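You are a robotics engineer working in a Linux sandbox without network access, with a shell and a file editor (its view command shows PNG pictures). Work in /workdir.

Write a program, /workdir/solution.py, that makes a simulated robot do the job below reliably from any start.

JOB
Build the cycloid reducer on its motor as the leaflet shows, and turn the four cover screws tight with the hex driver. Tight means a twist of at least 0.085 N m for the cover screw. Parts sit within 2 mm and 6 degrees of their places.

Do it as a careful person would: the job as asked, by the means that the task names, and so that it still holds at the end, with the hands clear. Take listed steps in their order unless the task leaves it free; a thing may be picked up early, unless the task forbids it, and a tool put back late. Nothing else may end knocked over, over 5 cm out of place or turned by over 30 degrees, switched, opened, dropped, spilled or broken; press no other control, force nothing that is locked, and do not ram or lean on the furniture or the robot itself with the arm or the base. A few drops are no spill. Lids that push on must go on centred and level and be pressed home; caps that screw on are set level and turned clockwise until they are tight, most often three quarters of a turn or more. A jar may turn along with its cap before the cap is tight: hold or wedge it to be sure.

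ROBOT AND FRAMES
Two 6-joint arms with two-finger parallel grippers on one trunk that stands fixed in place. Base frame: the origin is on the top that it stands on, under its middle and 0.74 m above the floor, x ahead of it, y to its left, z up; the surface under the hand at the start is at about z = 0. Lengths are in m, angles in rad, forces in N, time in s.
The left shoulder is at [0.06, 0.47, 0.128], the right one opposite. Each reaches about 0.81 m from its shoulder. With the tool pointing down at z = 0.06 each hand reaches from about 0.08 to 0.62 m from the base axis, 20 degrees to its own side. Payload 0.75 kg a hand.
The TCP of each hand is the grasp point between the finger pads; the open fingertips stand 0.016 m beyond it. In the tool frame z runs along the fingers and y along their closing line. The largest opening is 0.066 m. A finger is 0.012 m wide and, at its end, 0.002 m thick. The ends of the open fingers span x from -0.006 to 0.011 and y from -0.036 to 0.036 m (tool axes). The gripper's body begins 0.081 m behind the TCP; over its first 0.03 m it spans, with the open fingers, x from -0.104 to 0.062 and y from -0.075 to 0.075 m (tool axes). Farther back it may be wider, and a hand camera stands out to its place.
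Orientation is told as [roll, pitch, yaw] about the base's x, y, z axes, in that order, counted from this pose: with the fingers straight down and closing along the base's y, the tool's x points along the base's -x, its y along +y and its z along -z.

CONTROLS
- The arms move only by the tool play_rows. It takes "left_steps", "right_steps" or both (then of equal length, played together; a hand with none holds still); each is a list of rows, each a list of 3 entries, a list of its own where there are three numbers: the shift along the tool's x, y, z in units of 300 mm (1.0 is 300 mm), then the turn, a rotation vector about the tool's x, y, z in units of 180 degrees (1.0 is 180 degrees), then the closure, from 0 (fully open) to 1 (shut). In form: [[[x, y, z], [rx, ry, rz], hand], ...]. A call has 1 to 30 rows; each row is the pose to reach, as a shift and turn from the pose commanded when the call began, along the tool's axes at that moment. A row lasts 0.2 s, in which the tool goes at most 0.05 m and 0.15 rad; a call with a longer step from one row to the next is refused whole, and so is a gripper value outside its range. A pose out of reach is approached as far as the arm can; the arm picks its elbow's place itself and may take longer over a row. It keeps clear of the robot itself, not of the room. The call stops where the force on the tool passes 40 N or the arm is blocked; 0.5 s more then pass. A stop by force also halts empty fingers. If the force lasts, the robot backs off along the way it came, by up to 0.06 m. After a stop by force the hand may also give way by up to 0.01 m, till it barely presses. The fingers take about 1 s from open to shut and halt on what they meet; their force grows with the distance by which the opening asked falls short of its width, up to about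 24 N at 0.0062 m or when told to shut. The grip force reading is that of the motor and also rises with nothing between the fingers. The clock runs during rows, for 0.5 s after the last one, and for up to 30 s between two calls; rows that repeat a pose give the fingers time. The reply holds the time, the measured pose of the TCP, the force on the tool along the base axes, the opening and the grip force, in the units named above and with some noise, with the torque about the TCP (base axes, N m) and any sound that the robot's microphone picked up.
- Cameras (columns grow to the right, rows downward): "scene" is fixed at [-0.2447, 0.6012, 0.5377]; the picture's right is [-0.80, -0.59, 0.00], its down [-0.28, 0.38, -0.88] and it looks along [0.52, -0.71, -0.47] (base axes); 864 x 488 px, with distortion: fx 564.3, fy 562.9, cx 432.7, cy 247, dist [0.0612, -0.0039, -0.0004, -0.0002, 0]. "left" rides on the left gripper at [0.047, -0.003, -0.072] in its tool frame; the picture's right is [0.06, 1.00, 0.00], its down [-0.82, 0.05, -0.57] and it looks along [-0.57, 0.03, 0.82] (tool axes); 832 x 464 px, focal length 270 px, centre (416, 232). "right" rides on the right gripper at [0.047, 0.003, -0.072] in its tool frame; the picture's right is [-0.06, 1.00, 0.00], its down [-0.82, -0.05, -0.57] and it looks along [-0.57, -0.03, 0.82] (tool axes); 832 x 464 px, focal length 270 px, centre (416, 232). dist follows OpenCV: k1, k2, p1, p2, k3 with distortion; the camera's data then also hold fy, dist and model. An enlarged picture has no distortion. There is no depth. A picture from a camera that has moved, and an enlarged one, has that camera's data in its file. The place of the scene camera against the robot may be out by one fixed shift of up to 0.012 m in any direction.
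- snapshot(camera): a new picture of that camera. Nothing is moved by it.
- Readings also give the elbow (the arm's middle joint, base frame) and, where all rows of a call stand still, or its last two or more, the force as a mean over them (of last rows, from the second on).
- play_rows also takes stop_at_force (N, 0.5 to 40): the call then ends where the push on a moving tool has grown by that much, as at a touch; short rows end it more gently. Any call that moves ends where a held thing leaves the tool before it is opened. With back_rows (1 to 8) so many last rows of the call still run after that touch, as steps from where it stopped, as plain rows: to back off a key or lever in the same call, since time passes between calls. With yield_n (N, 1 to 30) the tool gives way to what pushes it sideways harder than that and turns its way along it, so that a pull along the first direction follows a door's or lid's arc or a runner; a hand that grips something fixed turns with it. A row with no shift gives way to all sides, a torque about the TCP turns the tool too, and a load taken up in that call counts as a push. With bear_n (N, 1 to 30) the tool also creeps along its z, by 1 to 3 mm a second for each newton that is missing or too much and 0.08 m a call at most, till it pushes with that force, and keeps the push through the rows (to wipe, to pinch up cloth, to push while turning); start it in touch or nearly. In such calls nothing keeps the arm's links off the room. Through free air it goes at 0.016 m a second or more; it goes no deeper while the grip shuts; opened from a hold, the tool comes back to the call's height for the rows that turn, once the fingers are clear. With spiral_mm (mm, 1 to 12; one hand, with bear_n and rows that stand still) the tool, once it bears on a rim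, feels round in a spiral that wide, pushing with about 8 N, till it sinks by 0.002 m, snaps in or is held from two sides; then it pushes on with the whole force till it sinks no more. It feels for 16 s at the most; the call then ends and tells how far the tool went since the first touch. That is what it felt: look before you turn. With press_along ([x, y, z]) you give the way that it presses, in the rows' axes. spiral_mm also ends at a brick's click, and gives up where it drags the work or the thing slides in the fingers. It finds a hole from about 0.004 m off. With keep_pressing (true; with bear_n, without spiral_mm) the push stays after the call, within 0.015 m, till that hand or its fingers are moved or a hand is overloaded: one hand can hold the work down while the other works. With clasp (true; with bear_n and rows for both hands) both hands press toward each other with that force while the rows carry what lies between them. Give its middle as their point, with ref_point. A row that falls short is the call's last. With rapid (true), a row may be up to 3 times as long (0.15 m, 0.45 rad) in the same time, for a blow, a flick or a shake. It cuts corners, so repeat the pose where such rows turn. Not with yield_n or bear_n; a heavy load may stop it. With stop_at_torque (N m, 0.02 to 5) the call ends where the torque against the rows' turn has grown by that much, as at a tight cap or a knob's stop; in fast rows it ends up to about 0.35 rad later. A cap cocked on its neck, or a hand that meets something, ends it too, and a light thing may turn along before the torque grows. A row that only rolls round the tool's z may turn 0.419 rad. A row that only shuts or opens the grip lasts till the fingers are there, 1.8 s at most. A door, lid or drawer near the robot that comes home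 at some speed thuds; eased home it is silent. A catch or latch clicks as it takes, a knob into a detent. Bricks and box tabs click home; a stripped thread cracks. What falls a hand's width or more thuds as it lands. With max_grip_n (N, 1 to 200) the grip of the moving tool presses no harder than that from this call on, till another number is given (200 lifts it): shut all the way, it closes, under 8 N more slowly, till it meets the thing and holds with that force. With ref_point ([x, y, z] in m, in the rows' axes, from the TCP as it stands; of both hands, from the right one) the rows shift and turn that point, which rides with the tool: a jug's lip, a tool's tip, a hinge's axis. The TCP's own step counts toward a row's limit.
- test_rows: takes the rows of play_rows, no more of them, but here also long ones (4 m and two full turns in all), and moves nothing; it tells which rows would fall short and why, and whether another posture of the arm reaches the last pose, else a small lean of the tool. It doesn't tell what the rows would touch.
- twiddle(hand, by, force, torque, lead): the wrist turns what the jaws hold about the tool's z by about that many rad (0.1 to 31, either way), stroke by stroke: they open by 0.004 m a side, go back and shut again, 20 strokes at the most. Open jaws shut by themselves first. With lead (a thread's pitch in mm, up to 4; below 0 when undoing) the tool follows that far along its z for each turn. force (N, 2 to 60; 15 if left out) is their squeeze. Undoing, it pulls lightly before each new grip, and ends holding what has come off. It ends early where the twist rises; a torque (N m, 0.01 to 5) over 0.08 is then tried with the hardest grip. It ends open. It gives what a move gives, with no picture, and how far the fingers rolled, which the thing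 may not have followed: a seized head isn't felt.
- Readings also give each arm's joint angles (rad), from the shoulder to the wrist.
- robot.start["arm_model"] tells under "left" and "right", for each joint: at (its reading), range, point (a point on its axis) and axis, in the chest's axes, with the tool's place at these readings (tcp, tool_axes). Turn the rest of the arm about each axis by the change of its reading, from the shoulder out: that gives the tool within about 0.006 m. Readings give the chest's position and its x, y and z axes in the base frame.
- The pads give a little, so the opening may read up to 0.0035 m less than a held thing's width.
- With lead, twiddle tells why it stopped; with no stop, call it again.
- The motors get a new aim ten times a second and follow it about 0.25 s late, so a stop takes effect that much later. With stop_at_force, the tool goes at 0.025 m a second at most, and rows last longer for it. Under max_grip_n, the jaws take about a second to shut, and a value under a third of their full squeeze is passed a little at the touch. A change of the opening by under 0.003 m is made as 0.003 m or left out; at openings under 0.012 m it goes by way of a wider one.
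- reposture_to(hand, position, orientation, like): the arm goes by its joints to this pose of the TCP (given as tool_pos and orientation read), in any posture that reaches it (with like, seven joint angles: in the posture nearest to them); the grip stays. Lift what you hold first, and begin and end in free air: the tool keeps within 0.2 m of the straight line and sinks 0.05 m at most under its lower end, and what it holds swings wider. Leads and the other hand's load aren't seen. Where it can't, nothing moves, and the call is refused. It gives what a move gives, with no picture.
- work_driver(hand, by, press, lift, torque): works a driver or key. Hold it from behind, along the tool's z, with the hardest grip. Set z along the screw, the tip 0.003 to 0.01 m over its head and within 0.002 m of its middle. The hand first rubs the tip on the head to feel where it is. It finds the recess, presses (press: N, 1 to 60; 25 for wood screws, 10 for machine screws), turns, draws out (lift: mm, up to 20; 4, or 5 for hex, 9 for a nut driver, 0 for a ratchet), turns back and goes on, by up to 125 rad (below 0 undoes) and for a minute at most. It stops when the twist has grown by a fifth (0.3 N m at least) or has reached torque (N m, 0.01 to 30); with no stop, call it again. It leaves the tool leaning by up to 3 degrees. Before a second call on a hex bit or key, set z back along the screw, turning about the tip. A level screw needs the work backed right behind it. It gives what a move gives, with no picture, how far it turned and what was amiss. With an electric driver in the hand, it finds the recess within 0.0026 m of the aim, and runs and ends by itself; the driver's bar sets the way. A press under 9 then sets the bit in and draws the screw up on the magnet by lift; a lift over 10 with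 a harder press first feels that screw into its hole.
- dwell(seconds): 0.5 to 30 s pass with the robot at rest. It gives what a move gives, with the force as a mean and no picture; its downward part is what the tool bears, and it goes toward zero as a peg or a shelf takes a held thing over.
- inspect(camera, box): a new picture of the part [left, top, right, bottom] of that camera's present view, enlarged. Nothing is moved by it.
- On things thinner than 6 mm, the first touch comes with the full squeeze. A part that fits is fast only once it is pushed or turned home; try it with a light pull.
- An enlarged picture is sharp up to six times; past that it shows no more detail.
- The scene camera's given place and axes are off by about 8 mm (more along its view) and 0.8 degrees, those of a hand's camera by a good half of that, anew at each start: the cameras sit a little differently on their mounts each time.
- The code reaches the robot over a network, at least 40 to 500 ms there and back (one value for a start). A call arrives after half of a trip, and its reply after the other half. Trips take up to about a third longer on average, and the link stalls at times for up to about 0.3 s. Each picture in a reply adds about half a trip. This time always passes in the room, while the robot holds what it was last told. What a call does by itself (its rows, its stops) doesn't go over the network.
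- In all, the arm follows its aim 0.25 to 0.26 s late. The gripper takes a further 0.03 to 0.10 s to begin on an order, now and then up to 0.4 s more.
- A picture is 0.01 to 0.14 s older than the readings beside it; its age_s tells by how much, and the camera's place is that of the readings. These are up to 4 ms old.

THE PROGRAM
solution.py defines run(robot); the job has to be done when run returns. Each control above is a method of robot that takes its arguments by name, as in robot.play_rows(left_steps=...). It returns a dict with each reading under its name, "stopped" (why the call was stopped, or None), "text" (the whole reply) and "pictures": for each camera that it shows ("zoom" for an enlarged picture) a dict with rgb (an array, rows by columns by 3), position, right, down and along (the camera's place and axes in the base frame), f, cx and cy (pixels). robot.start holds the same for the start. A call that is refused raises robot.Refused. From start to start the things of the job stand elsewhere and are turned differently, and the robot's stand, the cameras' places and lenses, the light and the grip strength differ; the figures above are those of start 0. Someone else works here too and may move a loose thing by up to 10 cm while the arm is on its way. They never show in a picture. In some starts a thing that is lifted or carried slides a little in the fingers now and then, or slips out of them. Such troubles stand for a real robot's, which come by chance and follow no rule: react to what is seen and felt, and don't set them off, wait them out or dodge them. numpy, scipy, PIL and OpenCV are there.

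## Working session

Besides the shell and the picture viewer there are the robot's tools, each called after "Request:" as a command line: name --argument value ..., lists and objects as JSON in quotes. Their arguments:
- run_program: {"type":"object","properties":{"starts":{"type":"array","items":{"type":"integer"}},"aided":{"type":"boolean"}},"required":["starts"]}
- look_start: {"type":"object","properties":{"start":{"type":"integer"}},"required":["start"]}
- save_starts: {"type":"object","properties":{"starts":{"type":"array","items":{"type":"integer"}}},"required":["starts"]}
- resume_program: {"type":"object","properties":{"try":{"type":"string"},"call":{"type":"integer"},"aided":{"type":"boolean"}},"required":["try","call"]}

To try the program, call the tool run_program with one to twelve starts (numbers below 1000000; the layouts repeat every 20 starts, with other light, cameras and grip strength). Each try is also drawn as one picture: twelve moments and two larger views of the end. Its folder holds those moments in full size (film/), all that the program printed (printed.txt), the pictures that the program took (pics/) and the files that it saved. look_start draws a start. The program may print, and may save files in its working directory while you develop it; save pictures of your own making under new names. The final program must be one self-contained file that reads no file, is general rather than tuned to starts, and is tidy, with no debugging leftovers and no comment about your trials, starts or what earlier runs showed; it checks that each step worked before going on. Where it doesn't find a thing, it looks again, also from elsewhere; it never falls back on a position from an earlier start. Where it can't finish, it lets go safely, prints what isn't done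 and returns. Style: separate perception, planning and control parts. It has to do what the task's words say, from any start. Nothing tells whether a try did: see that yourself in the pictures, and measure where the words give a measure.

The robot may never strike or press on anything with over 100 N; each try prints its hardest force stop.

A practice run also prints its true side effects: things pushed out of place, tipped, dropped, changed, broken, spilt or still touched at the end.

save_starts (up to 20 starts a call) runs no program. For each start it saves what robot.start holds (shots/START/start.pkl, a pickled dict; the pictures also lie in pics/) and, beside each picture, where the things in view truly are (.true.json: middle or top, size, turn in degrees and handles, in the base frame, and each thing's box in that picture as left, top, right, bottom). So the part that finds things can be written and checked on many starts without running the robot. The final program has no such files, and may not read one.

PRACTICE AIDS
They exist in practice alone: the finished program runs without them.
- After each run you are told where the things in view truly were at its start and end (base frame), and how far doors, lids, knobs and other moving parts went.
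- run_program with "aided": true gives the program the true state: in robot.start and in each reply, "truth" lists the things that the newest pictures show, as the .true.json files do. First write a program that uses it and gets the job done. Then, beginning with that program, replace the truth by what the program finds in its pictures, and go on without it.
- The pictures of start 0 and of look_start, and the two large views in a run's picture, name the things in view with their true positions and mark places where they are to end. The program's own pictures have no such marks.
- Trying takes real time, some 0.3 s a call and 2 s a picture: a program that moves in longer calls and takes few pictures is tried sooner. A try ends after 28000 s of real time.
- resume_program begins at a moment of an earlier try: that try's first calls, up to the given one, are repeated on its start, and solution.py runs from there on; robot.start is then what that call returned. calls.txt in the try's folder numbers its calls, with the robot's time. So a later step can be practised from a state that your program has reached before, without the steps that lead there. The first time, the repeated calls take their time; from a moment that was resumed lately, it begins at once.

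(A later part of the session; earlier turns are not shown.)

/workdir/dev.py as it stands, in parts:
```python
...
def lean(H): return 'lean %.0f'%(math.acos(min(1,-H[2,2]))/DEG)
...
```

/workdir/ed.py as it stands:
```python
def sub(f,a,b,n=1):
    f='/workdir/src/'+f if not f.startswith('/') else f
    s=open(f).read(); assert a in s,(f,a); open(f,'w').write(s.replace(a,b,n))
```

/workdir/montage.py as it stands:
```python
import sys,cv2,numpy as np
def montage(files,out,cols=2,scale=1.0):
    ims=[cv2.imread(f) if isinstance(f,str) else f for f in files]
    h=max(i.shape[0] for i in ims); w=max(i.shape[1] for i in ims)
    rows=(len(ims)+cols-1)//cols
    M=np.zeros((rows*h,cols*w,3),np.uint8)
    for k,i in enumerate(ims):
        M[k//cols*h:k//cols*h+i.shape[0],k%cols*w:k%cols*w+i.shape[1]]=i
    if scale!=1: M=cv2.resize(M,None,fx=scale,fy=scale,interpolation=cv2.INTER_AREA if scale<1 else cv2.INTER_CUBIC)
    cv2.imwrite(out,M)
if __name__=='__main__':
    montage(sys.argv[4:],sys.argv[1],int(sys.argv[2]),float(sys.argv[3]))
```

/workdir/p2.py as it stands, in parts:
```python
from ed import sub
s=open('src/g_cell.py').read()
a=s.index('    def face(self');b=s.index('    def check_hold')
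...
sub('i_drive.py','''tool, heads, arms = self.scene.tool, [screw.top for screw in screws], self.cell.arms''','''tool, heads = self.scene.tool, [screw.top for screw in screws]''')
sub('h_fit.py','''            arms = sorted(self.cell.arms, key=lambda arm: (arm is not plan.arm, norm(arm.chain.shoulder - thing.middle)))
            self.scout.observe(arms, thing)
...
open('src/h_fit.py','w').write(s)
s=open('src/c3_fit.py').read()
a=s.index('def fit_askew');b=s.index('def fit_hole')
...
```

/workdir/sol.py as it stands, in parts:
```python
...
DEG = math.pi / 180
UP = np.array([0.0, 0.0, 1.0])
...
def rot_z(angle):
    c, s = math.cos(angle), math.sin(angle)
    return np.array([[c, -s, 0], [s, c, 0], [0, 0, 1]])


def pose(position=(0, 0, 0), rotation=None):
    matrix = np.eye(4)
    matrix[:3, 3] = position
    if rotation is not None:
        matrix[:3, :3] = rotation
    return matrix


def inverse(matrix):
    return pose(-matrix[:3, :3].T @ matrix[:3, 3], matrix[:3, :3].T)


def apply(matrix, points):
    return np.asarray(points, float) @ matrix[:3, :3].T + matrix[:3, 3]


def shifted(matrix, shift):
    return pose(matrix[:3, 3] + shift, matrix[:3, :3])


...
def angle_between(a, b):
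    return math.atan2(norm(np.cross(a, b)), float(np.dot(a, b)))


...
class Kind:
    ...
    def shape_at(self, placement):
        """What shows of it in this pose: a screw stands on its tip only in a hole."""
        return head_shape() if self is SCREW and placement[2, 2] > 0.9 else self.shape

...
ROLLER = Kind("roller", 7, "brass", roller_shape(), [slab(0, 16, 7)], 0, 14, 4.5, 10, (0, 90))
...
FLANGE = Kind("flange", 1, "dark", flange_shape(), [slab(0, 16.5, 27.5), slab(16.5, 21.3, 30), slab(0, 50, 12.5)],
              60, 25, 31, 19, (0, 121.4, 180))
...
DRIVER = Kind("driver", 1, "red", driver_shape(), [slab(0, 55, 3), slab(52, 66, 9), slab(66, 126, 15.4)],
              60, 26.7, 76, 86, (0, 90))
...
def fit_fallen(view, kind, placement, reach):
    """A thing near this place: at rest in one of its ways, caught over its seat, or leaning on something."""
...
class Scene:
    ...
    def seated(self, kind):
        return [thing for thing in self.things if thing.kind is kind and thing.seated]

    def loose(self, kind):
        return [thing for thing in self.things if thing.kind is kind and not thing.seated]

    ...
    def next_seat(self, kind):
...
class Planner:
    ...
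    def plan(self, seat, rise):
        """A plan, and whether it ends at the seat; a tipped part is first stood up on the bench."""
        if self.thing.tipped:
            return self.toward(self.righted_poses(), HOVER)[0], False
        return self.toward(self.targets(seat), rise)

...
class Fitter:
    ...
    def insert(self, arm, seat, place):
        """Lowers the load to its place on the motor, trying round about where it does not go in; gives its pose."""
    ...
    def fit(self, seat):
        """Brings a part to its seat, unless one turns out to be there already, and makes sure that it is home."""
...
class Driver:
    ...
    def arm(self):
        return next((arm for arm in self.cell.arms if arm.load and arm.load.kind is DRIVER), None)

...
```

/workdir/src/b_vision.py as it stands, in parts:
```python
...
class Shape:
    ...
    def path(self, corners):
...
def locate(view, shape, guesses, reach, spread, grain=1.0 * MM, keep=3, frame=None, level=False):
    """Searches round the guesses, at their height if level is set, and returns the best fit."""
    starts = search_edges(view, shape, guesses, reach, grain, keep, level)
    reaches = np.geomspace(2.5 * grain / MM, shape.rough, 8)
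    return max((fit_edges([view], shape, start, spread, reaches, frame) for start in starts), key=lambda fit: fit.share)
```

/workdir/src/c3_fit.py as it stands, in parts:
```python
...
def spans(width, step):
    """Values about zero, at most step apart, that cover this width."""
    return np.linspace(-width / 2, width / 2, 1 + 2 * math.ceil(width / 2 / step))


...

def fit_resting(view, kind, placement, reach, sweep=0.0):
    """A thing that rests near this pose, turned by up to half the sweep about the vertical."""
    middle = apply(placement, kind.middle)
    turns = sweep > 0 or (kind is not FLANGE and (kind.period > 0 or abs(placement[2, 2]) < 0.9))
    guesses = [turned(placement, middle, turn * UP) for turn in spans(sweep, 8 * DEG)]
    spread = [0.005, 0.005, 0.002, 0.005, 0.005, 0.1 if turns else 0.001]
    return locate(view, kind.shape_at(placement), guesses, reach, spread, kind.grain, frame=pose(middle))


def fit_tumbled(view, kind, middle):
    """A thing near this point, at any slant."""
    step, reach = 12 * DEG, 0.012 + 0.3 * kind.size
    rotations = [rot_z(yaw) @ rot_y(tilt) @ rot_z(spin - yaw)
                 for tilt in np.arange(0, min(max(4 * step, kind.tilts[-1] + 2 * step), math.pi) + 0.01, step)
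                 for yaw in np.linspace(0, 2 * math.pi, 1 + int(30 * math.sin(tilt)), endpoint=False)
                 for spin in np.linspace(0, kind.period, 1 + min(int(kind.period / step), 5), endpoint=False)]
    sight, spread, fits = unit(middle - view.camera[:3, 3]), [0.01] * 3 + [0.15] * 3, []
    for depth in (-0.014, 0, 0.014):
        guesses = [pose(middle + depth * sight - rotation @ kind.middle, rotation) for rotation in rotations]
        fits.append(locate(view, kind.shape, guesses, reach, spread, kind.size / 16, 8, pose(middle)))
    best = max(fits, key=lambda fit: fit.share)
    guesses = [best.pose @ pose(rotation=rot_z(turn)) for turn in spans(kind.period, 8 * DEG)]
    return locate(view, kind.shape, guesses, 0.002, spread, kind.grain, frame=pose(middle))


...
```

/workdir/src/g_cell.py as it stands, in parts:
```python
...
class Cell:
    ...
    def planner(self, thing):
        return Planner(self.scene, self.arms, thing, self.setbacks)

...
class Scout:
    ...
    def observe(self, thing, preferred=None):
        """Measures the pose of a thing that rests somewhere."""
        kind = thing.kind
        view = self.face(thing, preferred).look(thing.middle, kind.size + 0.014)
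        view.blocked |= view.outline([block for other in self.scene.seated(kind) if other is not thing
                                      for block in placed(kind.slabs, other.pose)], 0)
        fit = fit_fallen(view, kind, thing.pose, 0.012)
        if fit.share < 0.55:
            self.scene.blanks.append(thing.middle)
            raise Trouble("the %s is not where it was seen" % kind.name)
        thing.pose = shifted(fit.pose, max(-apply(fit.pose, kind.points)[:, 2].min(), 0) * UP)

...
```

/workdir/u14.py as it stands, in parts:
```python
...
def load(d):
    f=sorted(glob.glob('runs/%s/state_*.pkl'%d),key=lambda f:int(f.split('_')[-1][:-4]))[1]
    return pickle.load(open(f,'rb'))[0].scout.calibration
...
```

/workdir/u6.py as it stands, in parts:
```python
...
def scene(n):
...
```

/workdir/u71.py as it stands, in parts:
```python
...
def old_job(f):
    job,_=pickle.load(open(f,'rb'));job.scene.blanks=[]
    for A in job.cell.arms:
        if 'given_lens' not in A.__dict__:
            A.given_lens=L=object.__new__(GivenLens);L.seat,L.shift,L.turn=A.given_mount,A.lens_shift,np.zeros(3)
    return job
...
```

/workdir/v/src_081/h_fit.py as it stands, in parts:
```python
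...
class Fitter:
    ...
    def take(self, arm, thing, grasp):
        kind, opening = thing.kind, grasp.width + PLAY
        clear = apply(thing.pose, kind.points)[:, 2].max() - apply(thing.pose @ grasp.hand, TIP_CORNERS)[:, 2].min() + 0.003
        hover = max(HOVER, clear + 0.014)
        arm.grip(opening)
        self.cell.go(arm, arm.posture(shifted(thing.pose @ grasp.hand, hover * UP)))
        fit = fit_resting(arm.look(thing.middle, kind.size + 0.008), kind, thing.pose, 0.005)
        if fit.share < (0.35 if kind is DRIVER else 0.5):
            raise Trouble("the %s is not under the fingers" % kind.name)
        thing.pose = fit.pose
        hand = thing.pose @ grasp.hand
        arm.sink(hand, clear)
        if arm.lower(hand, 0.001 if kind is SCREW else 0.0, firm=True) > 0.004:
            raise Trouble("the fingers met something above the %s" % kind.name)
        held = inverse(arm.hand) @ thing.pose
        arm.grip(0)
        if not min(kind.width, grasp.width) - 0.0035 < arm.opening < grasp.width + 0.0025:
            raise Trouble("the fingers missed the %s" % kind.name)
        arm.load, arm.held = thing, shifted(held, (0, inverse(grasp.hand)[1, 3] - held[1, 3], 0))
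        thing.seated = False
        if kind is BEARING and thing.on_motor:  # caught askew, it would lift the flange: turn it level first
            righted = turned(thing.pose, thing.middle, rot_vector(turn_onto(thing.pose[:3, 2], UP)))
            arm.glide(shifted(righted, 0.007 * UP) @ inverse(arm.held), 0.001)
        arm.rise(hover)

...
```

```bash
cd /workdir && cat src/f_arm.py
```

```text
# ======================================================================================
# Control: one arm with its hand and camera
# ======================================================================================


class Trouble(Exception):
    """A step did not go as planned."""


class Stopped(Trouble):
    """The robot ended a move early."""


class Arm:
    """Moves one arm.  Poses are those of the real fingers; aim is the pose last commanded, as it is read.

    load is the thing in the fingers and held its pose in the hand's frame.
    last_free is the last pose to which the hand was lowered without being held up.
    The camera truly sits at mount; the place that comes with a picture goes with the readings as given_lens tells.
    """

    def __init__(self, robot, side):
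        self.robot, self.side, self.chain = robot, side, Chain(side)
        self.note(robot.start)
        self.aim, self.sought, self.aim_known = self.chain.command(self.angles), self.angles, False
        self.closure, self.trim = 0.0, np.zeros(6)
        self.lens = View(robot.start["pictures"][side])
        self.mount, self.given_lens = inverse(self.reading) @ self.lens.camera, None
        self.load, self.held, self.last_free, self.parked = None, None, None, False

    def note(self, reply):
        turn = Rotation.from_euler("xyz", reply[self.side + "_orientation"]).as_matrix() @ FINGERS_DOWN
        self.opening, self.squeeze = reply[self.side + "_grip_width"], reply[self.side + "_gripper_force"]
        self.upthrust, self.twist = reply[self.side + "_force"][2], reply[self.side + "_torque"][2]
        self.angles = np.delete(reply[self.side + "_joint angles"], 2)
        self.read(pose(reply[self.side + "_tool_pos"], turn))
        return reply

    def read(self, reading):
        angles = self.chain.angles(reading)
        self.reading, self.angles = reading, self.angles if angles is None else angles

    @property
    def hand(self):
        return self.chain.true_hand(self.angles)

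    def posture(self, hand):
        angles = self.chain.reach(hand)
        if angles is None:
            raise Trouble("a pose is beyond the %s arm's reach" % self.side)
        return angles

    def play(self, aims, **options):
        """Commands these poses, in rows that are short enough."""
        rows = []
        for last, aim in zip([self.aim] + aims, aims):
            step = difference(aim, last)
            count = math.ceil(max(norm(step[:3]) / 0.048, norm(step[3:]) / 0.145, 1))
            rows += [between(last, aim, (k + 1) / count) for k in range(count)]
        while rows:
            twists = []
            while rows and len(twists) < 30 and (not twists or norm(twists[-1][3:]) < 2.6):
                last = rows.pop(0)
                twists.append(pose_twist(inverse(self.aim) @ last))
            steps = [[(twist[:3] / 0.3).tolist(), (twist[3:] / math.pi).tolist(), self.closure] for twist in twists]
            reply = self.note(self.robot.play_rows(**{self.side + "_steps": steps}, **options))
            self.aim = last
            if reply["stopped"] or "out of reach" in reply["text"]:
                self.aim = self.reading if "now the measured" in reply["text"] else self.chain.command(self.angles)
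                self.sought, self.aim_known = self.angles, False
                raise Stopped(reply["stopped"] or "the %s arm fell short" % self.side)

    def move(self, postures, press=0.0, point=(0, 0, 0), **options):
        """Goes through these joint angles row by row, making up for the joints' sag and friction."""
        aims = [self.chain.command(angles, np.clip((angles - earlier) / 0.002, -1, 1), force, point)
                for angles, earlier, force in zip(postures, [self.sought] * 3 + postures, press * np.ones(len(postures)))]
        self.sought, self.parked = postures[-1], False
        self.play([pose(aim[:3, 3] + self.trim[:3], rot(self.trim[3:]) @ aim[:3, :3]) for aim in aims], **options)

    def astray(self):
        """Whether, in free air, the hand is farther off its command than its soft joints explain."""
        off = difference(self.chain.hand(self.sought), self.reading) + self.trim
        return norm(off[:3]) > 0.01 or norm(off[3:]) > 2.5 * DEG

    def renew_aim(self):
        """Orders the present pose outright, so that the commanded pose is known."""
        aim = self.chain.command(self.angles)
        turn = Rotation.from_matrix(aim[:3, :3] @ FINGERS_DOWN).as_euler("xyz")
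        self.note(self.robot.reposture_to(hand=self.side, position=aim[:3, 3].tolist(), orientation=turn.tolist(),
                                          like=np.insert(self.angles, 2, 0).tolist()))
        self.aim, self.aim_known, self.sought = aim, True, self.angles

    def travel(self, obstacles, goal):
        """Goes to these joint angles round the obstacles."""
        if not self.aim_known or self.astray():  # an overload between calls resets the command without a word
            self.renew_aim()
        load = apply(self.held, self.load.kind.points) if self.load else None
        corners = plan_route(obstacles, self.chain, self.angles, goal, self.opening, load)
        if corners is None:
            raise Trouble("no clear way for the %s arm" % self.side)
        postures = [self.angles]
        for corner in corners:
            postures += row_steps(self.chain, postures[-1], corner) + [corner]
        self.sought, self.trim = self.angles, np.zeros(6)
        self.move(postures)

    def glide(self, hand, step=0.008, **options):
        """Goes straight to a pose, by at most this shift a row."""
        start = self.chain.true_hand(self.sought)
        way = difference(hand, start)
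        count = math.ceil(max(norm(way[:3]) / step, norm(way[3:]) / 0.1, 1) - 1e-6)
        self.move([self.posture(between(start, hand, (k + 1) / count)) for k in range(count)], **options)

    def rise(self, height):
        """Goes straight up, and toward the shoulder where the arm is too short for that."""
        self.glide(self.chain.true_hand(raised(self.chain, self.sought, height)))

    def sink(self, hand, height):
        """Comes down to this height over a pose by stages, and at each makes up for what the joints are off."""
        for extra, gain in ((0.009, 0.8), (0.004, 0.5), (0.0, 0.35)):
            goal = shifted(hand, (height + extra) * UP)
            self.sought = self.angles
            self.glide(goal, 0.003)
            self.trim += gain * difference(goal, self.hand)

    def height_over(self, hand):
        return self.hand[2, 3] - hand[2, 3]

    def lower(self, hand, beyond=0.0, step=0.003, firm=False):
        """Goes down to a pose, or that much beyond, or till it meets something; gives the height that is left."""
        height = min(self.chain.true_hand(self.sought)[2, 3] - hand[2, 3], self.height_over(hand) + 0.001)
        self.last_free, leeway = self.hand, 0.35 * firm * self.chain.backlash(self.angles)
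        with contextlib.suppress(Stopped):
            while height > -beyond:
                height, before = max(height - step, -beyond), self.height_over(hand)
                self.glide(shifted(hand, height * UP), 0.001)
                moved = before - self.height_over(hand) > 0.4 * step
                if moved:
                    self.last_free = self.hand
                if self.height_over(hand) - height > leeway + (step + 0.002 if moved else max(1.1 * step, 0.0026)):
                    break
        return self.height_over(hand)

    def circle(self, hand, point, radius, force):
        """Circles over a pose, at the present height, while this point of the hand presses straight down."""
        middle = shifted(hand, (self.height_over(hand) - 0.001) * UP)
        sizes = np.r_[np.linspace(0.3, 1, 6), np.ones(6), np.linspace(1, 0, 8)]
        self.move([self.posture(shifted(middle, size * radius * level(0.8 * k))) for k, size in enumerate(sizes)],
                  force, point)
        return self.height_over(hand)

    def push(self, hand, point):
        """Presses this point of the hand down toward a pose, the harder the less it gives."""
        force, enough = 8, 35
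        with contextlib.suppress(Stopped):
            while force <= enough and self.upthrust < 33:
                before = self.height_over(hand)
                self.glide(shifted(hand, max(before - 0.003, 0) * UP), 0.001, press=force, point=point)
                if before - self.height_over(hand) < 0.0015:
                    force += 3
                elif self.height_over(hand) < 0.002:
                    enough = min(force + 12, enough)

    def grip(self, opening):
        closure = float(np.clip(1 - opening / FULL_OPENING, 0, 1))
        if closure != self.closure:
            self.closure = closure
            self.play([self.aim])

    def inspect(self, box):
        return View(self.robot.inspect(camera=self.side, box=[float(edge) for edge in box])["pictures"]["zoom"])

    def picture(self, box):
        """A view, placed where the camera truly is, with the fingers left out."""
        view = self.inspect(box)
        self.read(self.given_lens.reading(view.camera))
        view.camera = self.hand @ self.mount
        block_fingers(view, self.hand, self.opening)
        return view

    def look(self, point, radius):
        """An enlarged picture of what lies within radius of this point."""
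        local = apply(inverse(self.hand @ self.mount), point)
        size = np.array([self.lens.width, self.lens.height])
        half = size / 2 / np.clip(size[1] / 2 * local[2] ** 2 / norm(local) / radius / self.lens.f, 1, 6)
        middle = np.clip(self.lens.pixels(local), half, size - half)
        return self.picture([*(middle - half), *(middle + half)])
```

```bash
cd /workdir && cat > /tmp/e1.py <<'EOF'
from ed import sub
sub('c3_fit.py','''def fit_resting(view, kind, placement, reach, sweep=0.0):''','''def fit_spin(view, kind, placement, spread):
    """A thing whose axis lies about as in this pose, turned by any angle about it."""
    guesses = [placement @ pose(rotation=rot_z(turn)) for turn in spans(kind.period, 8 * DEG)]
    return locate(view, kind.shape, guesses, 0.002, spread, kind.grain, frame=pose(apply(placement, kind.middle)))


def fit_resting(view, kind, placement, reach, sweep=0.0):''')
sub('c3_fit.py','''    middle = apply(placement, kind.middle)
    turns = sweep > 0 or (kind is not FLANGE and (kind.period > 0 or abs(placement[2, 2]) < 0.9))
''','''    middle, lying = apply(placement, kind.middle), abs(placement[2, 2]) < 0.9
    turns = sweep > 0 or lying or (kind.period > 0 and kind is not FLANGE)
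''')
sub('c3_fit.py','''    return locate(view, kind.shape_at(placement), guesses, reach, spread, kind.grain, frame=pose(middle))
''','''    fit = locate(view, kind.shape_at(placement), guesses, reach, spread, kind.grain, frame=pose(middle))
    return fit_spin(view, kind, fit.pose, spread) if sweep and lying and kind.period else fit
''')
sub('c3_fit.py','''    best = max(fits, key=lambda fit: fit.share)
    guesses = [best.pose @ pose(rotation=rot_z(turn)) for turn in spans(kind.period, 8 * DEG)]
    return locate(view, kind.shape, guesses, 0.002, spread, kind.grain, frame=pose(middle))
''','''    return fit_spin(view, kind, max(fits, key=lambda fit: fit.share).pose, spread)
''')
EOF
PYTHONPATH=. python3 /tmp/e1.py && python3 build.py && python3 u71.py
```

```text
13
3.70327091217041 [array([389.7, 107.3,  68. ])] [] [0.4 0.1 0.1]
/078_fallen_flange.pkl 0.64 122 true-err [-11.2   2.8  -0.7] yaw 13.5 tilt 121 8.4s | 0.64 122 true-err [-11.2   2.8  -0.7] yaw 13.5 tilt 121 col 0.77 8.0s
/079_fallen_flange.pkl 0.54 121 true-err [-12.3   3.2   1.7] yaw -1.5 tilt 121 8.2s | 0.24 40 true-err [-20.3   1.  -16.6] yaw -21.0 tilt 121 col 0.48 7.9s
/080_fallen_flange.pkl 0.43 121 true-err [-10.9  -0.5  -2.1] yaw -1.1 tilt 121 8.2s | 0.19 61 true-err [ 13.9 -27.9   9.3] yaw 22.3 tilt 121 col 0.91 7.9s
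/081_fallen_flange.pkl 0.66 122 true-err [-10.6   3.6  -0.2] yaw 13.3 tilt 121 8.2s | 0.66 122 true-err [-10.6   3.6  -0.2] yaw 13.3 tilt 121 col 0.73 7.9s
/082_fallen_flange.pkl 0.63 121 true-err [-9.9  3.3  1.6] yaw 12.5 tilt 121 0.3s | 0.15 54 true-err [  5.6   8.5 -10.4] yaw -21.4 tilt 121 col 0.47 8.0s
```

```bash
cd /workdir && python3 montage.py v/m.png 2 0.9 v/fl_079.jpg v/fl_080.jpg v/fl_081.jpg v/fl_082.jpg 2>&1; ls v/fl_*
```

```text
v/fl_078.jpg
v/fl_079.jpg
v/fl_080.jpg
v/fl_081.jpg
v/fl_082.jpg
```

View /workdir/v/m.png

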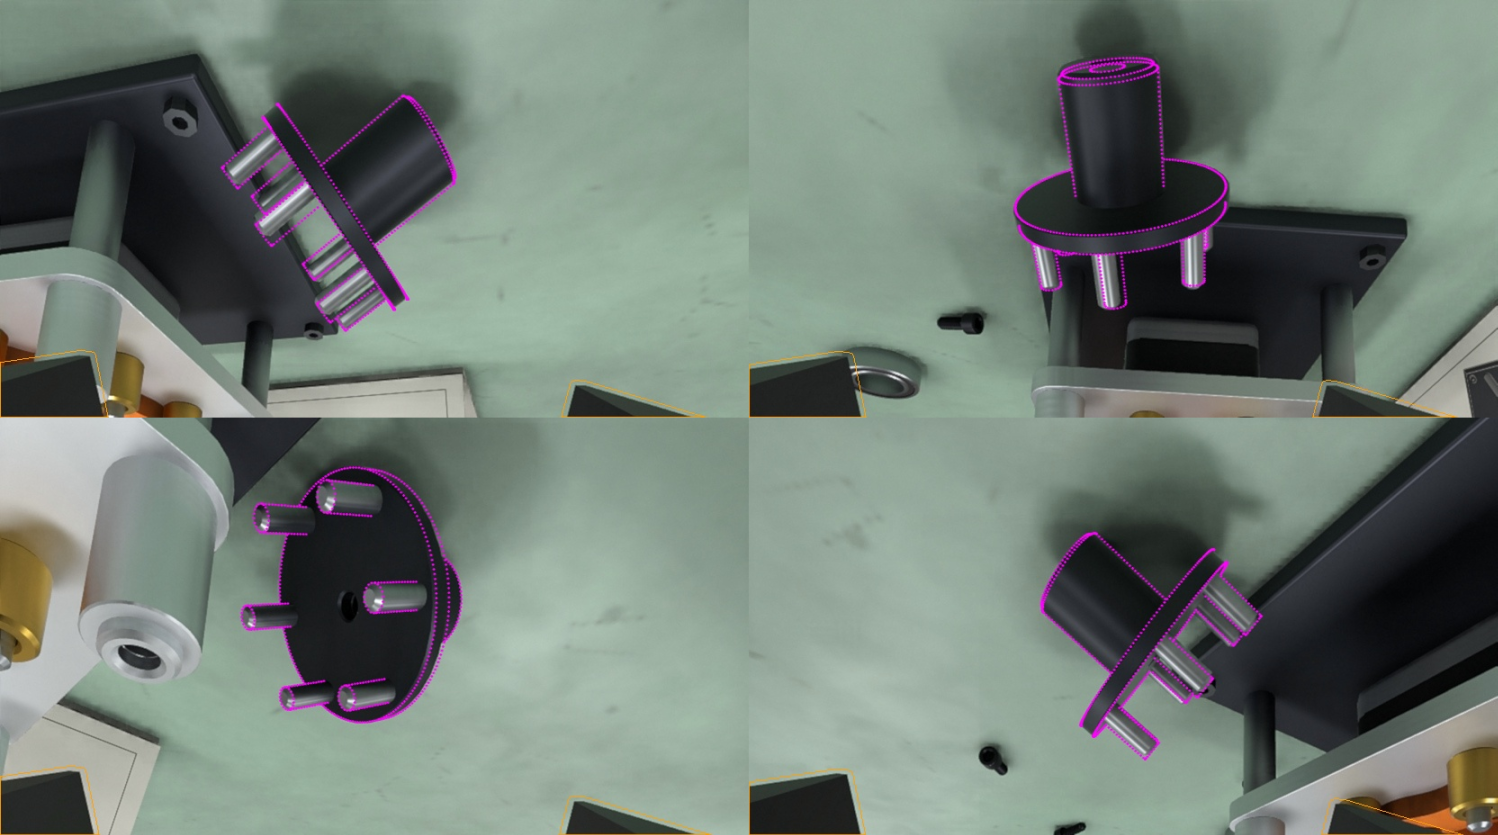

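```bash
cd /workdir && cat > /tmp/e1.py <<'EOF'
from ed import sub
sub('g_cell.py','''        if fit.share < 0.55:
            self.scene.blanks''','''        if fit.share < (0.4 if kind is FLANGE else 0.55):
            self.scene.blanks''')
sub('h_fit.py','''(0.35 if kind is DRIVER else 0.5)''','''(0.35 if kind in (FLANGE, DRIVER) else 0.5)''')
EOF
PYTHONPATH=. python3 /tmp/e1.py && python3 build.py && cat > u72.py <<'EOF'
from u71 import *
def show(p,t):
    if p.arm is None: return 'NONE'
    H=t.pose@p.grasp.hand;H2=p.target@p.grasp.hand
    return '%s cost %.1f gcost %.1f w %.0f %s -> %s at %s tilt %.0f'%(p.arm.side,p.cost,p.grasp.cost,p.grasp.width*1000,lean(H),lean(H2),np.round(p.target[:3,3]*1000),angle_between(p.target[:3,2],UP)/DEG)
if __name__=='__main__':
    job=old_job('runs/075_start169/state_759.pkl');S=job.scene
    n,a,k,P,tr=pickle.load(open(sorted(glob.glob('runs/075_start169/fits/082_fallen_flange.pkl'))[0],'rb'))
    t=S.loose(FLANGE)[0];t.pose=fit_fallen(*a).pose;t.pose=shifted(t.pose,-apply(t.pose,FLANGE.points)[:,2].min()*UP);print(t.middle*1000,S.fixtures['motor'][:3,3]*1000,t.pose[:3,2])
    seat=S.next_seat(FLANGE)
    for i in range(4):
        t0=time.time();p,final=job.cell.planner(t).plan(S.fixtures['motor']@seat.pose,seat.rise);print(show(p,t),final,'%.1fs'%(time.time()-t0))
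        if p.arm is None or final: break
        t.pose=p.target
    job=pickle.load(open('v/job196.pkl','rb'));S=job.scene;t=S.loose(ROLLER)[0];print(t.middle*1000,[np.round(apply(inverse(S.fixtures['motor']),x.middle)*1000) for x in S.things if x.kind is ROLLER])
    print(json.load(open(sorted(glob.glob('runs/077_start196/pics/*.true.json'))[-1])) if glob.glob('runs/077_start196/pics/*.true.json') else '')
EOF
python3 u72.py; cat src/e1_plan.py | sed -n 1,128p
```

```text
[326.1  93.3  23.6] [359.2 -27.   60. ] [-0.2  0.8 -0.5]
left cost 1.7 gcost 0.5 w 59 lean 52 -> lean 57 at [105. 140.   6.] tilt 12 False 0.6s
left cost 0.5 gcost 0.3 w 25 lean 14 -> lean 24 at [359. -27.  60.] tilt 0 True 0.1s
[389.7 107.3  68. ] [array([44., -0.,  8.]), array([27., 34.,  8.]), array([-10.,  43.,   8.]), array([-40.,  19.,   8.]), array([-40., -19.,   8.]), array([-10., -43.,   8.]), array([-41.,  38.,   8.])]

# ======================================================================================
# Planning: keeping clear of things
# ======================================================================================


@functools.lru_cache(64)
def hand_spheres(opening):
    """Spheres (x, y, z, radius; hand frame) that fill the gripper at this opening."""
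    spheres = []
    for z in (17, 13, 8, 2, -5, -13, -22, -32, -43, -55, -68):
        back, front, inner, outer = (np.interp(-z, (-17, 8, 50, 81), edge) for edge in (
            (-1.5, -10.5, -25, -25), (8.6, 13.4, 22, 25), (0, 2.5, 5, 5), (1.8, 12.9, 32, 30)))
        spheres += [(x, side * (opening / 2 / MM + y), z, 0 if z > -10 else 3)
                    for x in np.linspace(back, front, 3) for y in (inner, outer) for side in (-1, 1)]
    spheres += [(x, y, -98, 22) for x in (-4, 24) for y in (-60, -30, 0, 30, 60)]
    spheres += [(47, 0, -92, 17), (-80, 0, -125, 35), (-42, 0, -112, 22), (0, 0, -140, 38), (0, 0, -200, 45)]
    return np.array(spheres) * MM


class Obstacles:
    """The bench top and a set of slabs."""

    def __init__(self, slabs):
        self.middles = np.array([middle for middle, _, _ in slabs])
        self.halves = np.array([half for _, half, _ in slabs])
        self.radii = np.array([radius for _, _, radius in slabs])

    def distances(self, points, chosen=slice(None)):
        """From each chosen slab (rows) to each point (columns)."""
        middles = self.middles[chosen]
        beyond = np.abs((points - middles[:, None, :3, 3]) @ middles[:, :3, :3]) - self.halves[chosen, None]
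        x, y, up = np.moveaxis(beyond, 2, 0)
        out = np.hypot(np.maximum(x, 0), np.maximum(y, 0)) + np.minimum(np.maximum(x, y), 0) - self.radii[chosen, None]
        return np.hypot(np.maximum(out, 0), np.maximum(up, 0)) + np.minimum(np.maximum(out, up), 0)

    def gaps(self, points, radii=0.0, bench=True):
        """How much room each of these spheres has, counted up to 0.05 m."""
        middle = points.mean(0)
        near = self.distances(middle[None])[:, 0] < (np.linalg.norm(points - middle, axis=1) + radii).max() + 0.05
        room = self.distances(points, near).min(0, initial=1.0)
        return np.minimum((np.minimum(room, points[:, 2]) if bench else room) - radii, 0.05)

    def hides(self, point, eye):
        return self.distances(point + np.linspace(0, 1, 60)[:, None] ** 2 * (eye - point)).min() < 0

    def above(self, point):
        """The first place over this point that is clear of the slabs."""
        line = point + np.arange(1, 60)[:, None] * MM * UP
        return line[np.argmax(self.distances(line).min(0) > 0.5 * MM)]

    def support(self, place):
        """The top of the low block that lies under this place, or else the bench."""
        tops = self.middles[:, 2, 3] + self.halves[:, 2]
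        under = [top for k, top in enumerate(tops) if top < 0.07 and self.halves[k, 0] > 0
                 and self.distances(np.array([[*place[:2], top - MM]]), [k])[0, 0] < 0]
        return np.array([*place[:2], max(under, default=0.0)])

    def hand_gaps(self, hand, opening):
        spheres = hand_spheres(round(opening, 3))
        return self.gaps(apply(hand, spheres[:, :3]), spheres[:, 3])

    def arm_gap(self, chain, angles, opening, load=None):
        """The least room of the arm, its hand and the points (hand frame) of what that holds."""
        hand, joints, _ = chain.true_frames(angles)
        forearm = joints[2] + np.linspace(0, 0.85, 6)[:, None] * (joints[3] - joints[2])
        gap = min(self.hand_gaps(hand, opening).min(), self.gaps(forearm, 0.04).min())
        return gap if load is None else min(gap, self.gaps(apply(hand, load)).min())


def strain(chain, angles):
    """0 for an easy posture, growing toward the joints' ends and the singular postures; inf beyond."""
    if angles is None:
        return math.inf
    room = np.r_[angles - chain.LOW, chain.HIGH - angles, angles[4] - 0.15, [angles[2] - chain.BEND - 0.22] * 2]
    return math.inf if room.min() < 0.08 else float(np.sum(np.maximum(1 - room / 0.5, 0) ** 2))


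def row_steps(chain, start, goal, shift=0.04, turn=0.12):
    """The joint angles on the straight way from start to goal, at most this shift and turn apart."""
    hands = [chain.hand(start + share * (goal - start)) for share in np.linspace(0, 1, 7)]
    steps = [difference(a, b) for a, b in zip(hands, hands[1:])]
    count = max(1, math.ceil(6 * max(max(norm(step[:3]) / shift, norm(step[3:]) / turn) for step in steps)))
    return [start + (k + 1) / count * (goal - start) for k in range(count)]


def raised(chain, angles, lift):
    """The posture with the hand lifted, and drawn in toward the shoulder as far as that takes."""
    hand = shifted(chain.hand(angles), lift * UP)
    inward = unit((chain.shoulder - hand[:3, 3]) * (1, 1, 0))
    for pull in np.arange(0, 0.2, 0.01):
        higher = chain.angles(shifted(hand, pull * inward))
        if strain(chain, higher) < math.inf and np.abs(higher - angles).max() < 1.5:
            return higher
    return angles


def plan_route(obstacles, chain, start, goal, opening, load=None):
    """Corners (joint angles) of a clear way from start to goal, or None."""
    ends = [(chain.hand(end)[:3, 3], obstacles.arm_gap(chain, end, opening, load)) for end in (start, goal)]

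    @functools.cache
    def shortfall(a, b):
        worst = 0.0
        for angles in row_steps(chain, np.array(a), np.array(b), 0.012, 0.07):
            place = chain.hand(angles)[:3, 3]
            wanted = min([0.022] + [0.8 * gap - 0.001 + 0.25 * norm(place - end) for end, gap in ends])
            worst = max(worst, wanted - obstacles.arm_gap(chain, angles, opening, load))
            if worst > 0.015:
                break
        return worst

    def length(corners):
        return sum(norm((np.array(b) - a) * (3, 3, 2, 0.7, 1, 0.5)) for a, b in zip(corners, corners[1:]))

    lifts = (0, 0.03, 0.07, 0.12, 0.18)
    firsts, lasts = ({tuple(raised(chain, end, lift) if lift else end) for lift in lifts} for end in (start, goal))
    middles = [[]] + [[tuple(np.r_[base, -0.35, 1.6, 0, 1.6, (start[5] + goal[5]) / 2])]
                      for base in (start[0], goal[0], (start[0] + goal[0]) / 2, 0.5)]
    routes = sorted(([tuple(start), first, *middle, last, tuple(goal)]
                     for first in firsts for last in lasts for middle in middles), key=length)
    for allowed in (0.0, 0.007, 0.014):
        for corners in routes:
            legs = [(a, b) for a, b in zip(corners, corners[1:]) if a != b]
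            if all(shortfall(a, b) <= allowed for a, b in legs):
                return [np.array(b) for _, b in legs]
    return None
```

```bash
cd /workdir && ls runs/077_start196/state_* | tail -5; ls runs/075_start169/state_* | tail -3; tail -3 runs/077_start196/calls.txt; tail -2 runs/075_start169/calls.txt; sed -n '/^\[63[0-9] /,+40p' runs/077_start196/log.txt | head -60; cat > solution.py <<'EOF'
import sys; sys.path.insert(0,'/workdir'); import dev; from dev import *
def run(robot): dev.go(robot,'/workdir/runs/077_start196/state_637.pkl',None,max_real=2400,max_trouble=10,until=lambda j:len(j.scene.seated(ROLLER))==7)
EOF
```

```text
runs/077_start196/state_299.pkl
runs/077_start196/state_334.pkl
runs/077_start196/state_369.pkl
runs/077_start196/state_637.pkl
runs/077_start196/state_70.pkl
runs/075_start169/state_443.pkl
runs/075_start169/state_67.pkl
runs/075_start169/state_759.pkl
636 904.1 s inspect
637 906.0 s play_rows
638 911.9 s play_rows
760 1088.2 s play_rows
761 1089.1 s play_rows
[634 896s] find_parts -> {'roller': 1, 'cam': 1, 'disc': 1, 'flange': 1, 'bearing': 1, 'cover': 1, 'screw': 4}
[634 896s] fit ===== roller 6
[636 904s]  058_fallen_roller 0.32/299 [  0.4 -12.3   1.7 -56.1  76.7  56.1] true-err [ -69.7 -159.8  -58.3] tilt 0 0.1s
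[636 904s] TROUBLE Trouble('the roller is not where it was seen')
[637 906s] stow 
```

Request:
resume_program --try "077_start196" --call 637 --aided true

```text
start 196: the program ran to its end; ended at 1160 s after 173 calls; force stops 0; side effects: none; picture: runs/082_start196/film.png
truly, at the start (base frame, m): ring roller middle [0.298, 0.286, 0.008], turned -166.0 degrees; ring roller middle [0.267, 0.397, 0.008], turned 29.0 degrees; ring roller middle [0.246, 0.438, 0.008], turned 48.0 degrees; ring roller middle [0.462, 0.224, 0.008], turned 119.0 degrees; ring roller middle [0.206, 0.466, 0.008], turned 140.0 degrees; ring roller middle [0.386, 0.189, 0.008], turned 130.0 degrees; ring roller middle [0.169, 0.081, 0.008], turned 41.0 degrees; eccentric cam middle [0.312, 0.225, 0.009], turned 43.0 degrees; cycloid disc middle [0.407, 0.298, 0.009], turned 110.0 degrees; output flange middle [0.425, -0.075, 0.025], turned -156.0 degrees; output bearing middle [0.151, -0.202, 0.006], turned 29.0 degrees; reducer cover middle [0.372, -0.286, 0.01], turned 97.0 degrees; cover screw middle [0.388, -0.177, 0.004], turned -137.0 degrees; cover screw middle [0.49, 0.176, 0.004], turned 63.0 degrees; cover screw middle [0.246, 0.107, 0.004], turned -162.0 degrees; cover screw middle [0.44, -0.15, 0.004], turned -11.0 degrees
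truly, at the end (base frame, m): ring roller middle [0.336, 0.043, 0.068], turned -33.0 degrees; ring roller middle [0.389, 0.11, 0.068], turned -1.0 degrees; ring roller middle [0.351, 0.11, 0.068], turned 2.0 degrees; ring roller middle [0.37, 0.026, 0.068], turned 93.0 degrees; ring roller middle [0.327, 0.08, 0.068], turned 94.0 degrees; ring roller middle [0.405, 0.043, 0.068], turned 113.0 degrees; eccentric cam middle [0.312, 0.225, 0.009], turned 43.0 degrees; cycloid disc middle [0.407, 0.298, 0.009], turned 110.0 degrees; output flange middle [0.425, -0.075, 0.025], turned -156.0 degrees; output bearing middle [0.151, -0.202, 0.006], turned 29.0 degrees; reducer cover middle [0.372, -0.286, 0.01], turned 97.0 degrees; cover screw middle [0.388, -0.177, 0.004], turned -137.0 degrees; cover screw middle [0.49, 0.176, 0.004], turned 63.0 degrees; cover screw middle [0.246, 0.107, 0.004], turned -162.0 degrees; cover screw middle [0.44, -0.15, 0.004], turned -11.0 degrees; stubby hex driver middle [0.335, -0.155, 0.067], turned -90.0 degrees
Trying again, since no way to bring the roller to its seat
Trying again, since the roller is not where it was seen
stopped by dev
calls 810 sim 1160 real 231 troubles 2
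```

```bash
cd /workdir && cat runs/082_start196/log.txt | cut -c1-220; ls runs/082_start196/fits
```

```text
[662 935s] find_parts roller
[662 935s] find_parts -> {'roller': 1, 'cam': 1, 'disc': 1, 'flange': 1, 'bearing': 1, 'cover': 1, 'screw': 4} [([396, 95, 53], 0, 'true-err [  6.7 -14.7 -15. ] tilt 0')]
[662 935s] fit ===== roller 6
[665 946s]  059_fallen_roller 0.79/299 [ -1.1   8.1  -1.1 -54.9  77.   55.2] true-err [  5.5  -6.6 -16.1] tilt 0 0.1s
[665 946s] TROUBLE Trouble('no way to bring the roller to its seat')
[691 982s] find_parts roller
[691 982s] find_parts -> {'roller': 1, 'cam': 1, 'disc': 1, 'flange': 1, 'bearing': 1, 'cover': 1, 'screw': 4} [([390, 104, 71], 0, 'true-err [ 0.7 -5.7  3. ] tilt 0')]
[691 982s] fit ===== roller 6
[694 993s]  060_assembly 0.68/1408 [ 0.2  0.3  0.5  0.1 -0.1  0. ]  0.1s
[695 993s]  061_placed_roller 0.13/300 [-0.1  0.   0.3  0.1 -0.1 -0. ] true-err [ -9.8 -40.5   0.6] tilt 0 0.0s
[697 995s]  062_fallen_roller 0.40/300 [   1.6    0.8   -0.7 -102.5   39.9  102.4] true-err [ 2.2 -4.8  2.3] tilt 0 1.0s
[697 995s] TROUBLE Trouble('the roller is not where it was seen')
[723 1028s] find_parts roller
[723 1028s] find_parts -> {'roller': 1, 'cam': 1, 'disc': 1, 'flange': 1, 'bearing': 1, 'cover': 1, 'screw': 4} [([399, 92, 50], np.int64(0), 'true-err [-11.3 -15.7 -17. ] tilt 90')]
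[723 1028s] fit ===== roller 6
[726 1039s]  063_fallen_roller 0.88/188 [ -6.7  11.8  16.8 -85.5  28.6  -0.8] true-err [ 2.9 -5.9 -1.2] tilt 0 0.9s
[726 1039s]  take left roller at [392. 104.  67.] lean 15 cost 1.1
[729 1048s]   064_resting_roller 0.86/212 [-0.5 -0.2 -0.   0.1 -0.   0.1] true-err [ 2.5 -6.1 -1.2] tilt 0 0.0s
[732 1052s]   sink -> [-0.  -0.8  1.1 -0.2 -0.1 -0.2] trim [-0.5 -0.6  0.8]
[737 1058s]   lower -> [-0.4 -0.1  0.6  0.  -0.1  0. ] F[-1.7, 1.2, 1.6]
[739 1061s]  take -> w 12.8
[739 1061s]  set_down [143.1 -34.    7. ]
[743 1069s]   sink -> [ 0.   1.1 -1.8 -0.   0.2  0.2] trim [0.5 0.2 1. ]
[746 1073s]   lower -> [ 0.5 -0.4 -0.5 -0.4  0.   0.2] F[0.6, -2.5, 2.9]
[752 1081s]  065_fallen_roller 0.86/300 [  1.2  -0.8  -1.7 -28.6  91.1 128.2] true-err [-18.8  -1.8  -1.7] tilt 90 0.1s
[752 1081s]  take left roller at [151. -31.   7.] lean 32 cost 0.3
[755 1087s]   066_resting_roller 0.95/299 [ 0.3  0.4 -1.9  0.  -0.1  0.1] true-err [-18.4  -1.4  -1.9] tilt 90 0.1s
[758 1091s]   sink -> [-0.2 -0.9  0.9 -0.   0.1 -0. ] trim [0.3 0.5 0. ]
[764 1098s]   lower -> [-0.3 -0.5 -0.3  0.1  0.1 -0.2] F[-0.5, 7.3, 1.7]
[766 1101s]  take -> w 12.8
[766 1101s]  set_down [150.7 198.8   1.2]
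[770 1110s]   sink -> [-0.1 -0.8  0.3 -0.1 -0.1  0.1] trim [0.2 0.2 0.1]
[773 1113s]   lower -> [-0.5 -0.3 -0.8 -0.1 -0.2  0. ] F[-1.0, 0.4, 5.6]
[779 1121s]  067_fallen_roller 0.92/296 [ 0.2 -1.9 -1.7  8.7  5.  -0. ] true-err [-16.8  -1.9  -0.6] tilt 0 0.1s
[779 1121s]  take left roller at [150. 198.   8.] lean 0 cost 0.0
[782 1128s]   068_resting_roller 0.96/297 [-0.3 -0.  -0.7  0.  -0.2  0. ] true-err [-17.1  -1.9  -0.7] tilt 0 0.1s
[785 1132s]   sink -> [ 0.2  0.1 -0.3  0.1  0.1 -0.1] trim [0.4 0.5 0.4]
[790 1138s]   lower -> [-0.   0.6 -0.4  0.2 -0.1  0.1] F[0.7, -0.9, 4.3]
[792 1140s]  take -> w 12.4
[793 1143s]  insert left lean 0
[794 1143s]   069_held_roller 0.92/190 [ 0.1  0.  -8.5  1.5 -0.5  0.1] true-err [-18.6  -4.1  -0.3] tilt 1 0.1s
[795 1143s]   070_assembly 0.76/965 [-0.1  0.  -0.   0.2  0.   0.1]  0.1s
[798 1146s]   sink -> [ 0.1  0.1  0.5 -0.1  0.   0. ] trim [ 1.1  0.3 -0.2]
[806 1156s]   lower -> [ 0.1  0.1 -0.  -0.1 -0.2  0.2] F[0.4, -1.8, 7.6]
[810 1160s]  071_placed_roller 0.82/297 [-0.3  0.3 -0.7 -0.  -0.2 -0. ] true-err [-19.4  -3.5  -0.7] tilt 0 0.0s
059_fallen_roller.jpg
059_fallen_roller.pkl
060_assembly.jpg
060_assembly.pkl
061_placed_roller.jpg
061_placed_roller.pkl
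062_fallen_roller.jpg
062_fallen_roller.pkl
063_fallen_roller.jpg
063_fallen_roller.pkl
064_resting_roller.jpg
064_resting_roller.pkl
065_fallen_roller.jpg
065_fallen_roller.pkl
066_resting_roller.jpg
066_resting_roller.pkl
067_fallen_roller.jpg
067_fallen_roller.pkl
068_resting_roller.jpg
068_resting_roller.pkl
069_held_roller.jpg
069_held_roller.pkl
070_assembly.jpg
070_assembly.pkl
071_placed_roller.jpg
071_placed_roller.pkl
```

View /workdir/runs/082_start196/film.png

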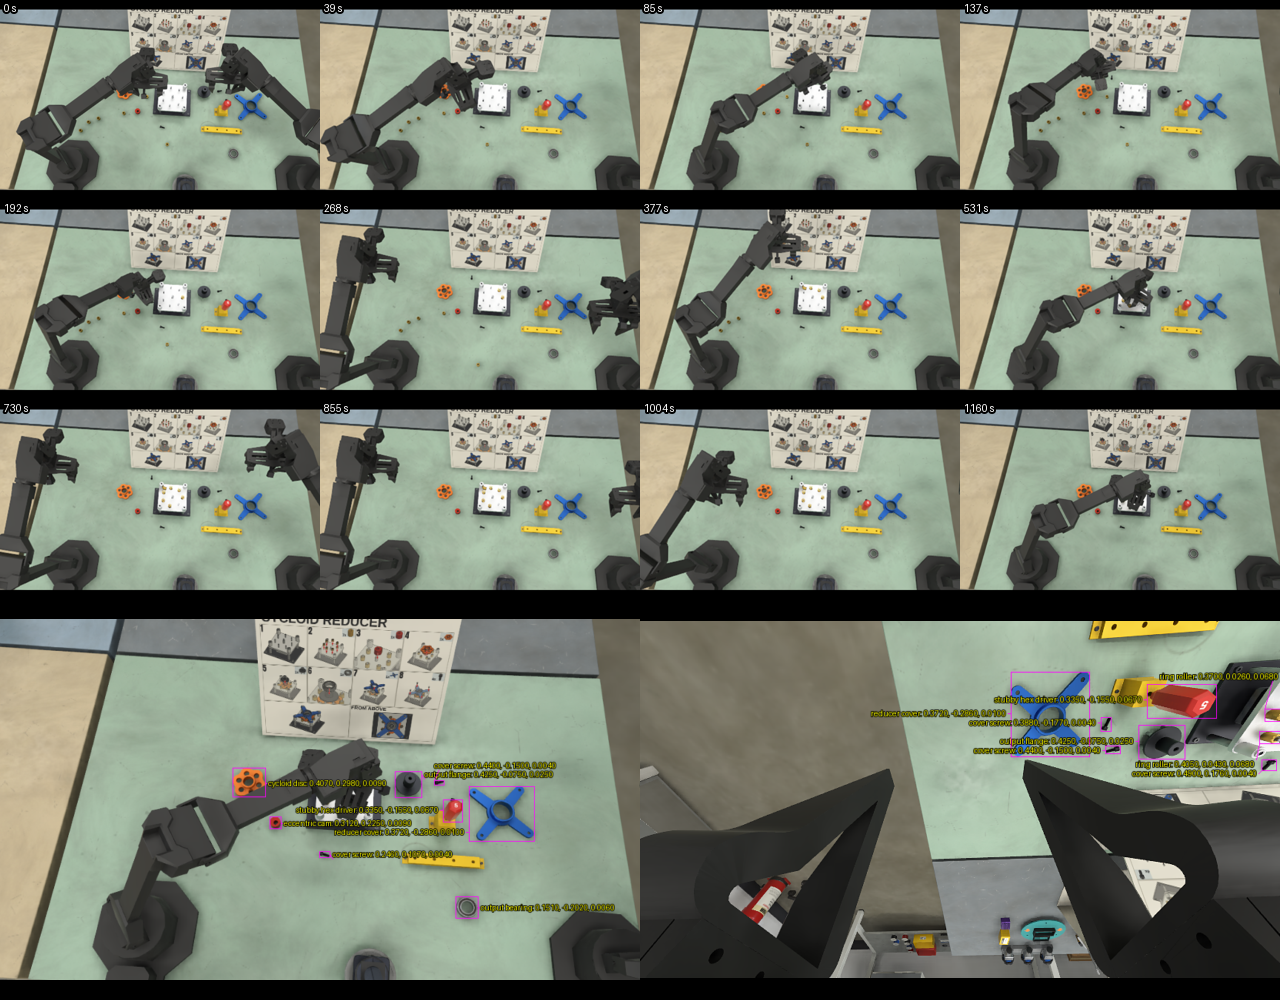

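```bash
cd /workdir && sed -n '/^def spot_aloft/,$p' src/c2_spot.py; sed -n '/^def colour_masks/,/^def /p' src/*.py | head -40; ls runs/082_start196/*.pkl
```

```text
def spot_aloft(views, masks, low, high, size):
    """Points between two corners at which the masks of several views agree on a blob of this size, the best first."""
    grain = 3 * MM
    cells = tuple(np.ceil((high - low)[:2] / grain).astype(int).tolist())
    votes = np.dstack([sum(level_map(view, mask, height, low, grain, cells) for view, mask in zip(views, masks)).T
                       for height in np.arange(low[2], high[2], grain)])
    votes, span, points = gaussian_filter(votes, (0.3 * size / grain, 0.3 * size / grain, 1)), round(1.5 * size / grain), []
    while len(points) < 3 and votes.max() > 0.8:
        x, y, z = np.unravel_index(votes.argmax(), votes.shape)
        points.append(low + grain * np.array([x, y, z]))
        votes[max(x - span, 0):x + span, max(y - span, 0):y + span] = 0
    return points


def colour_masks(view):
    """Which pixels have which colour, judged against the bench's green."""
    tone = np.log(cv2.GaussianBlur(view.rgb.astype(np.float32), (0, 0), 0.8) + 8)
    red, blue, light = tone[..., 0] - tone[..., 1], tone[..., 2] - tone[..., 1], tone[..., 1]
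    green = (np.abs(red + blue + 0.26) < 0.13) & (np.abs(red - blue) < 0.22) & (light > 4.3) & (view.blocked == 0)
    bench = [np.median(c[green]) for c in (red, blue, light)] if green.mean() > 0.02 else [-0.12, -0.12, 5.1]
    red, blue, light = red - bench[0], blue - bench[1], light - bench[2]
    hue, chroma = np.degrees(np.arctan2(blue, red)), np.hypot(red, blue)
    masks = {
        "bench": (red + blue < 0.13) & (chroma < 0.2) & (light > -0.9),
        "brass": (np.abs(hue + 73) < 18) & (chroma > 0.35),
        "orange": (np.abs(hue + 40) < 15) & (chroma > 0.5),
        "red": (np.abs(hue + 2) < 18) & (chroma > 0.6),
        "ruddy": (np.abs(hue - 3) < 22) & (chroma > 0.35),
        "blue": (np.abs(hue - 138) < 25) & (chroma > 0.4),
        "black": (light < -0.85) & (chroma < 0.45),
        "dark": (light < -0.6) & (chroma < 0.5) & ~((red + blue < 0.1) & (light > -0.85)),
        "pale": (red + blue > 0.14) & (chroma < 0.4) & (light > -0.5),
    }
    masks.update(grey=~masks["bench"] & (chroma < 0.4), ground=masks["bench"] | masks["brass"], dull=~masks["pale"])
    masks["any"] = True
    return {name: (mask & (view.blocked == 0)).astype(np.float32) for name, mask in masks.items()}


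def annulus(inner, outer):
runs/082_start196/state_637.pkl
runs/082_start196/state_810.pkl
runs/082_start196/survey_662.pkl
runs/082_start196/survey_691.pkl
runs/082_start196/survey_723.pkl
```

```bash
cd /workdir && python3 montage.py v/m.png 2 0.9 runs/082_start196/fits/059*.jpg runs/082_start196/fits/062*.jpg runs/082_start196/fits/063*.jpg runs/082_start196/fits/064*.jpg
```

```text
(no output)
```

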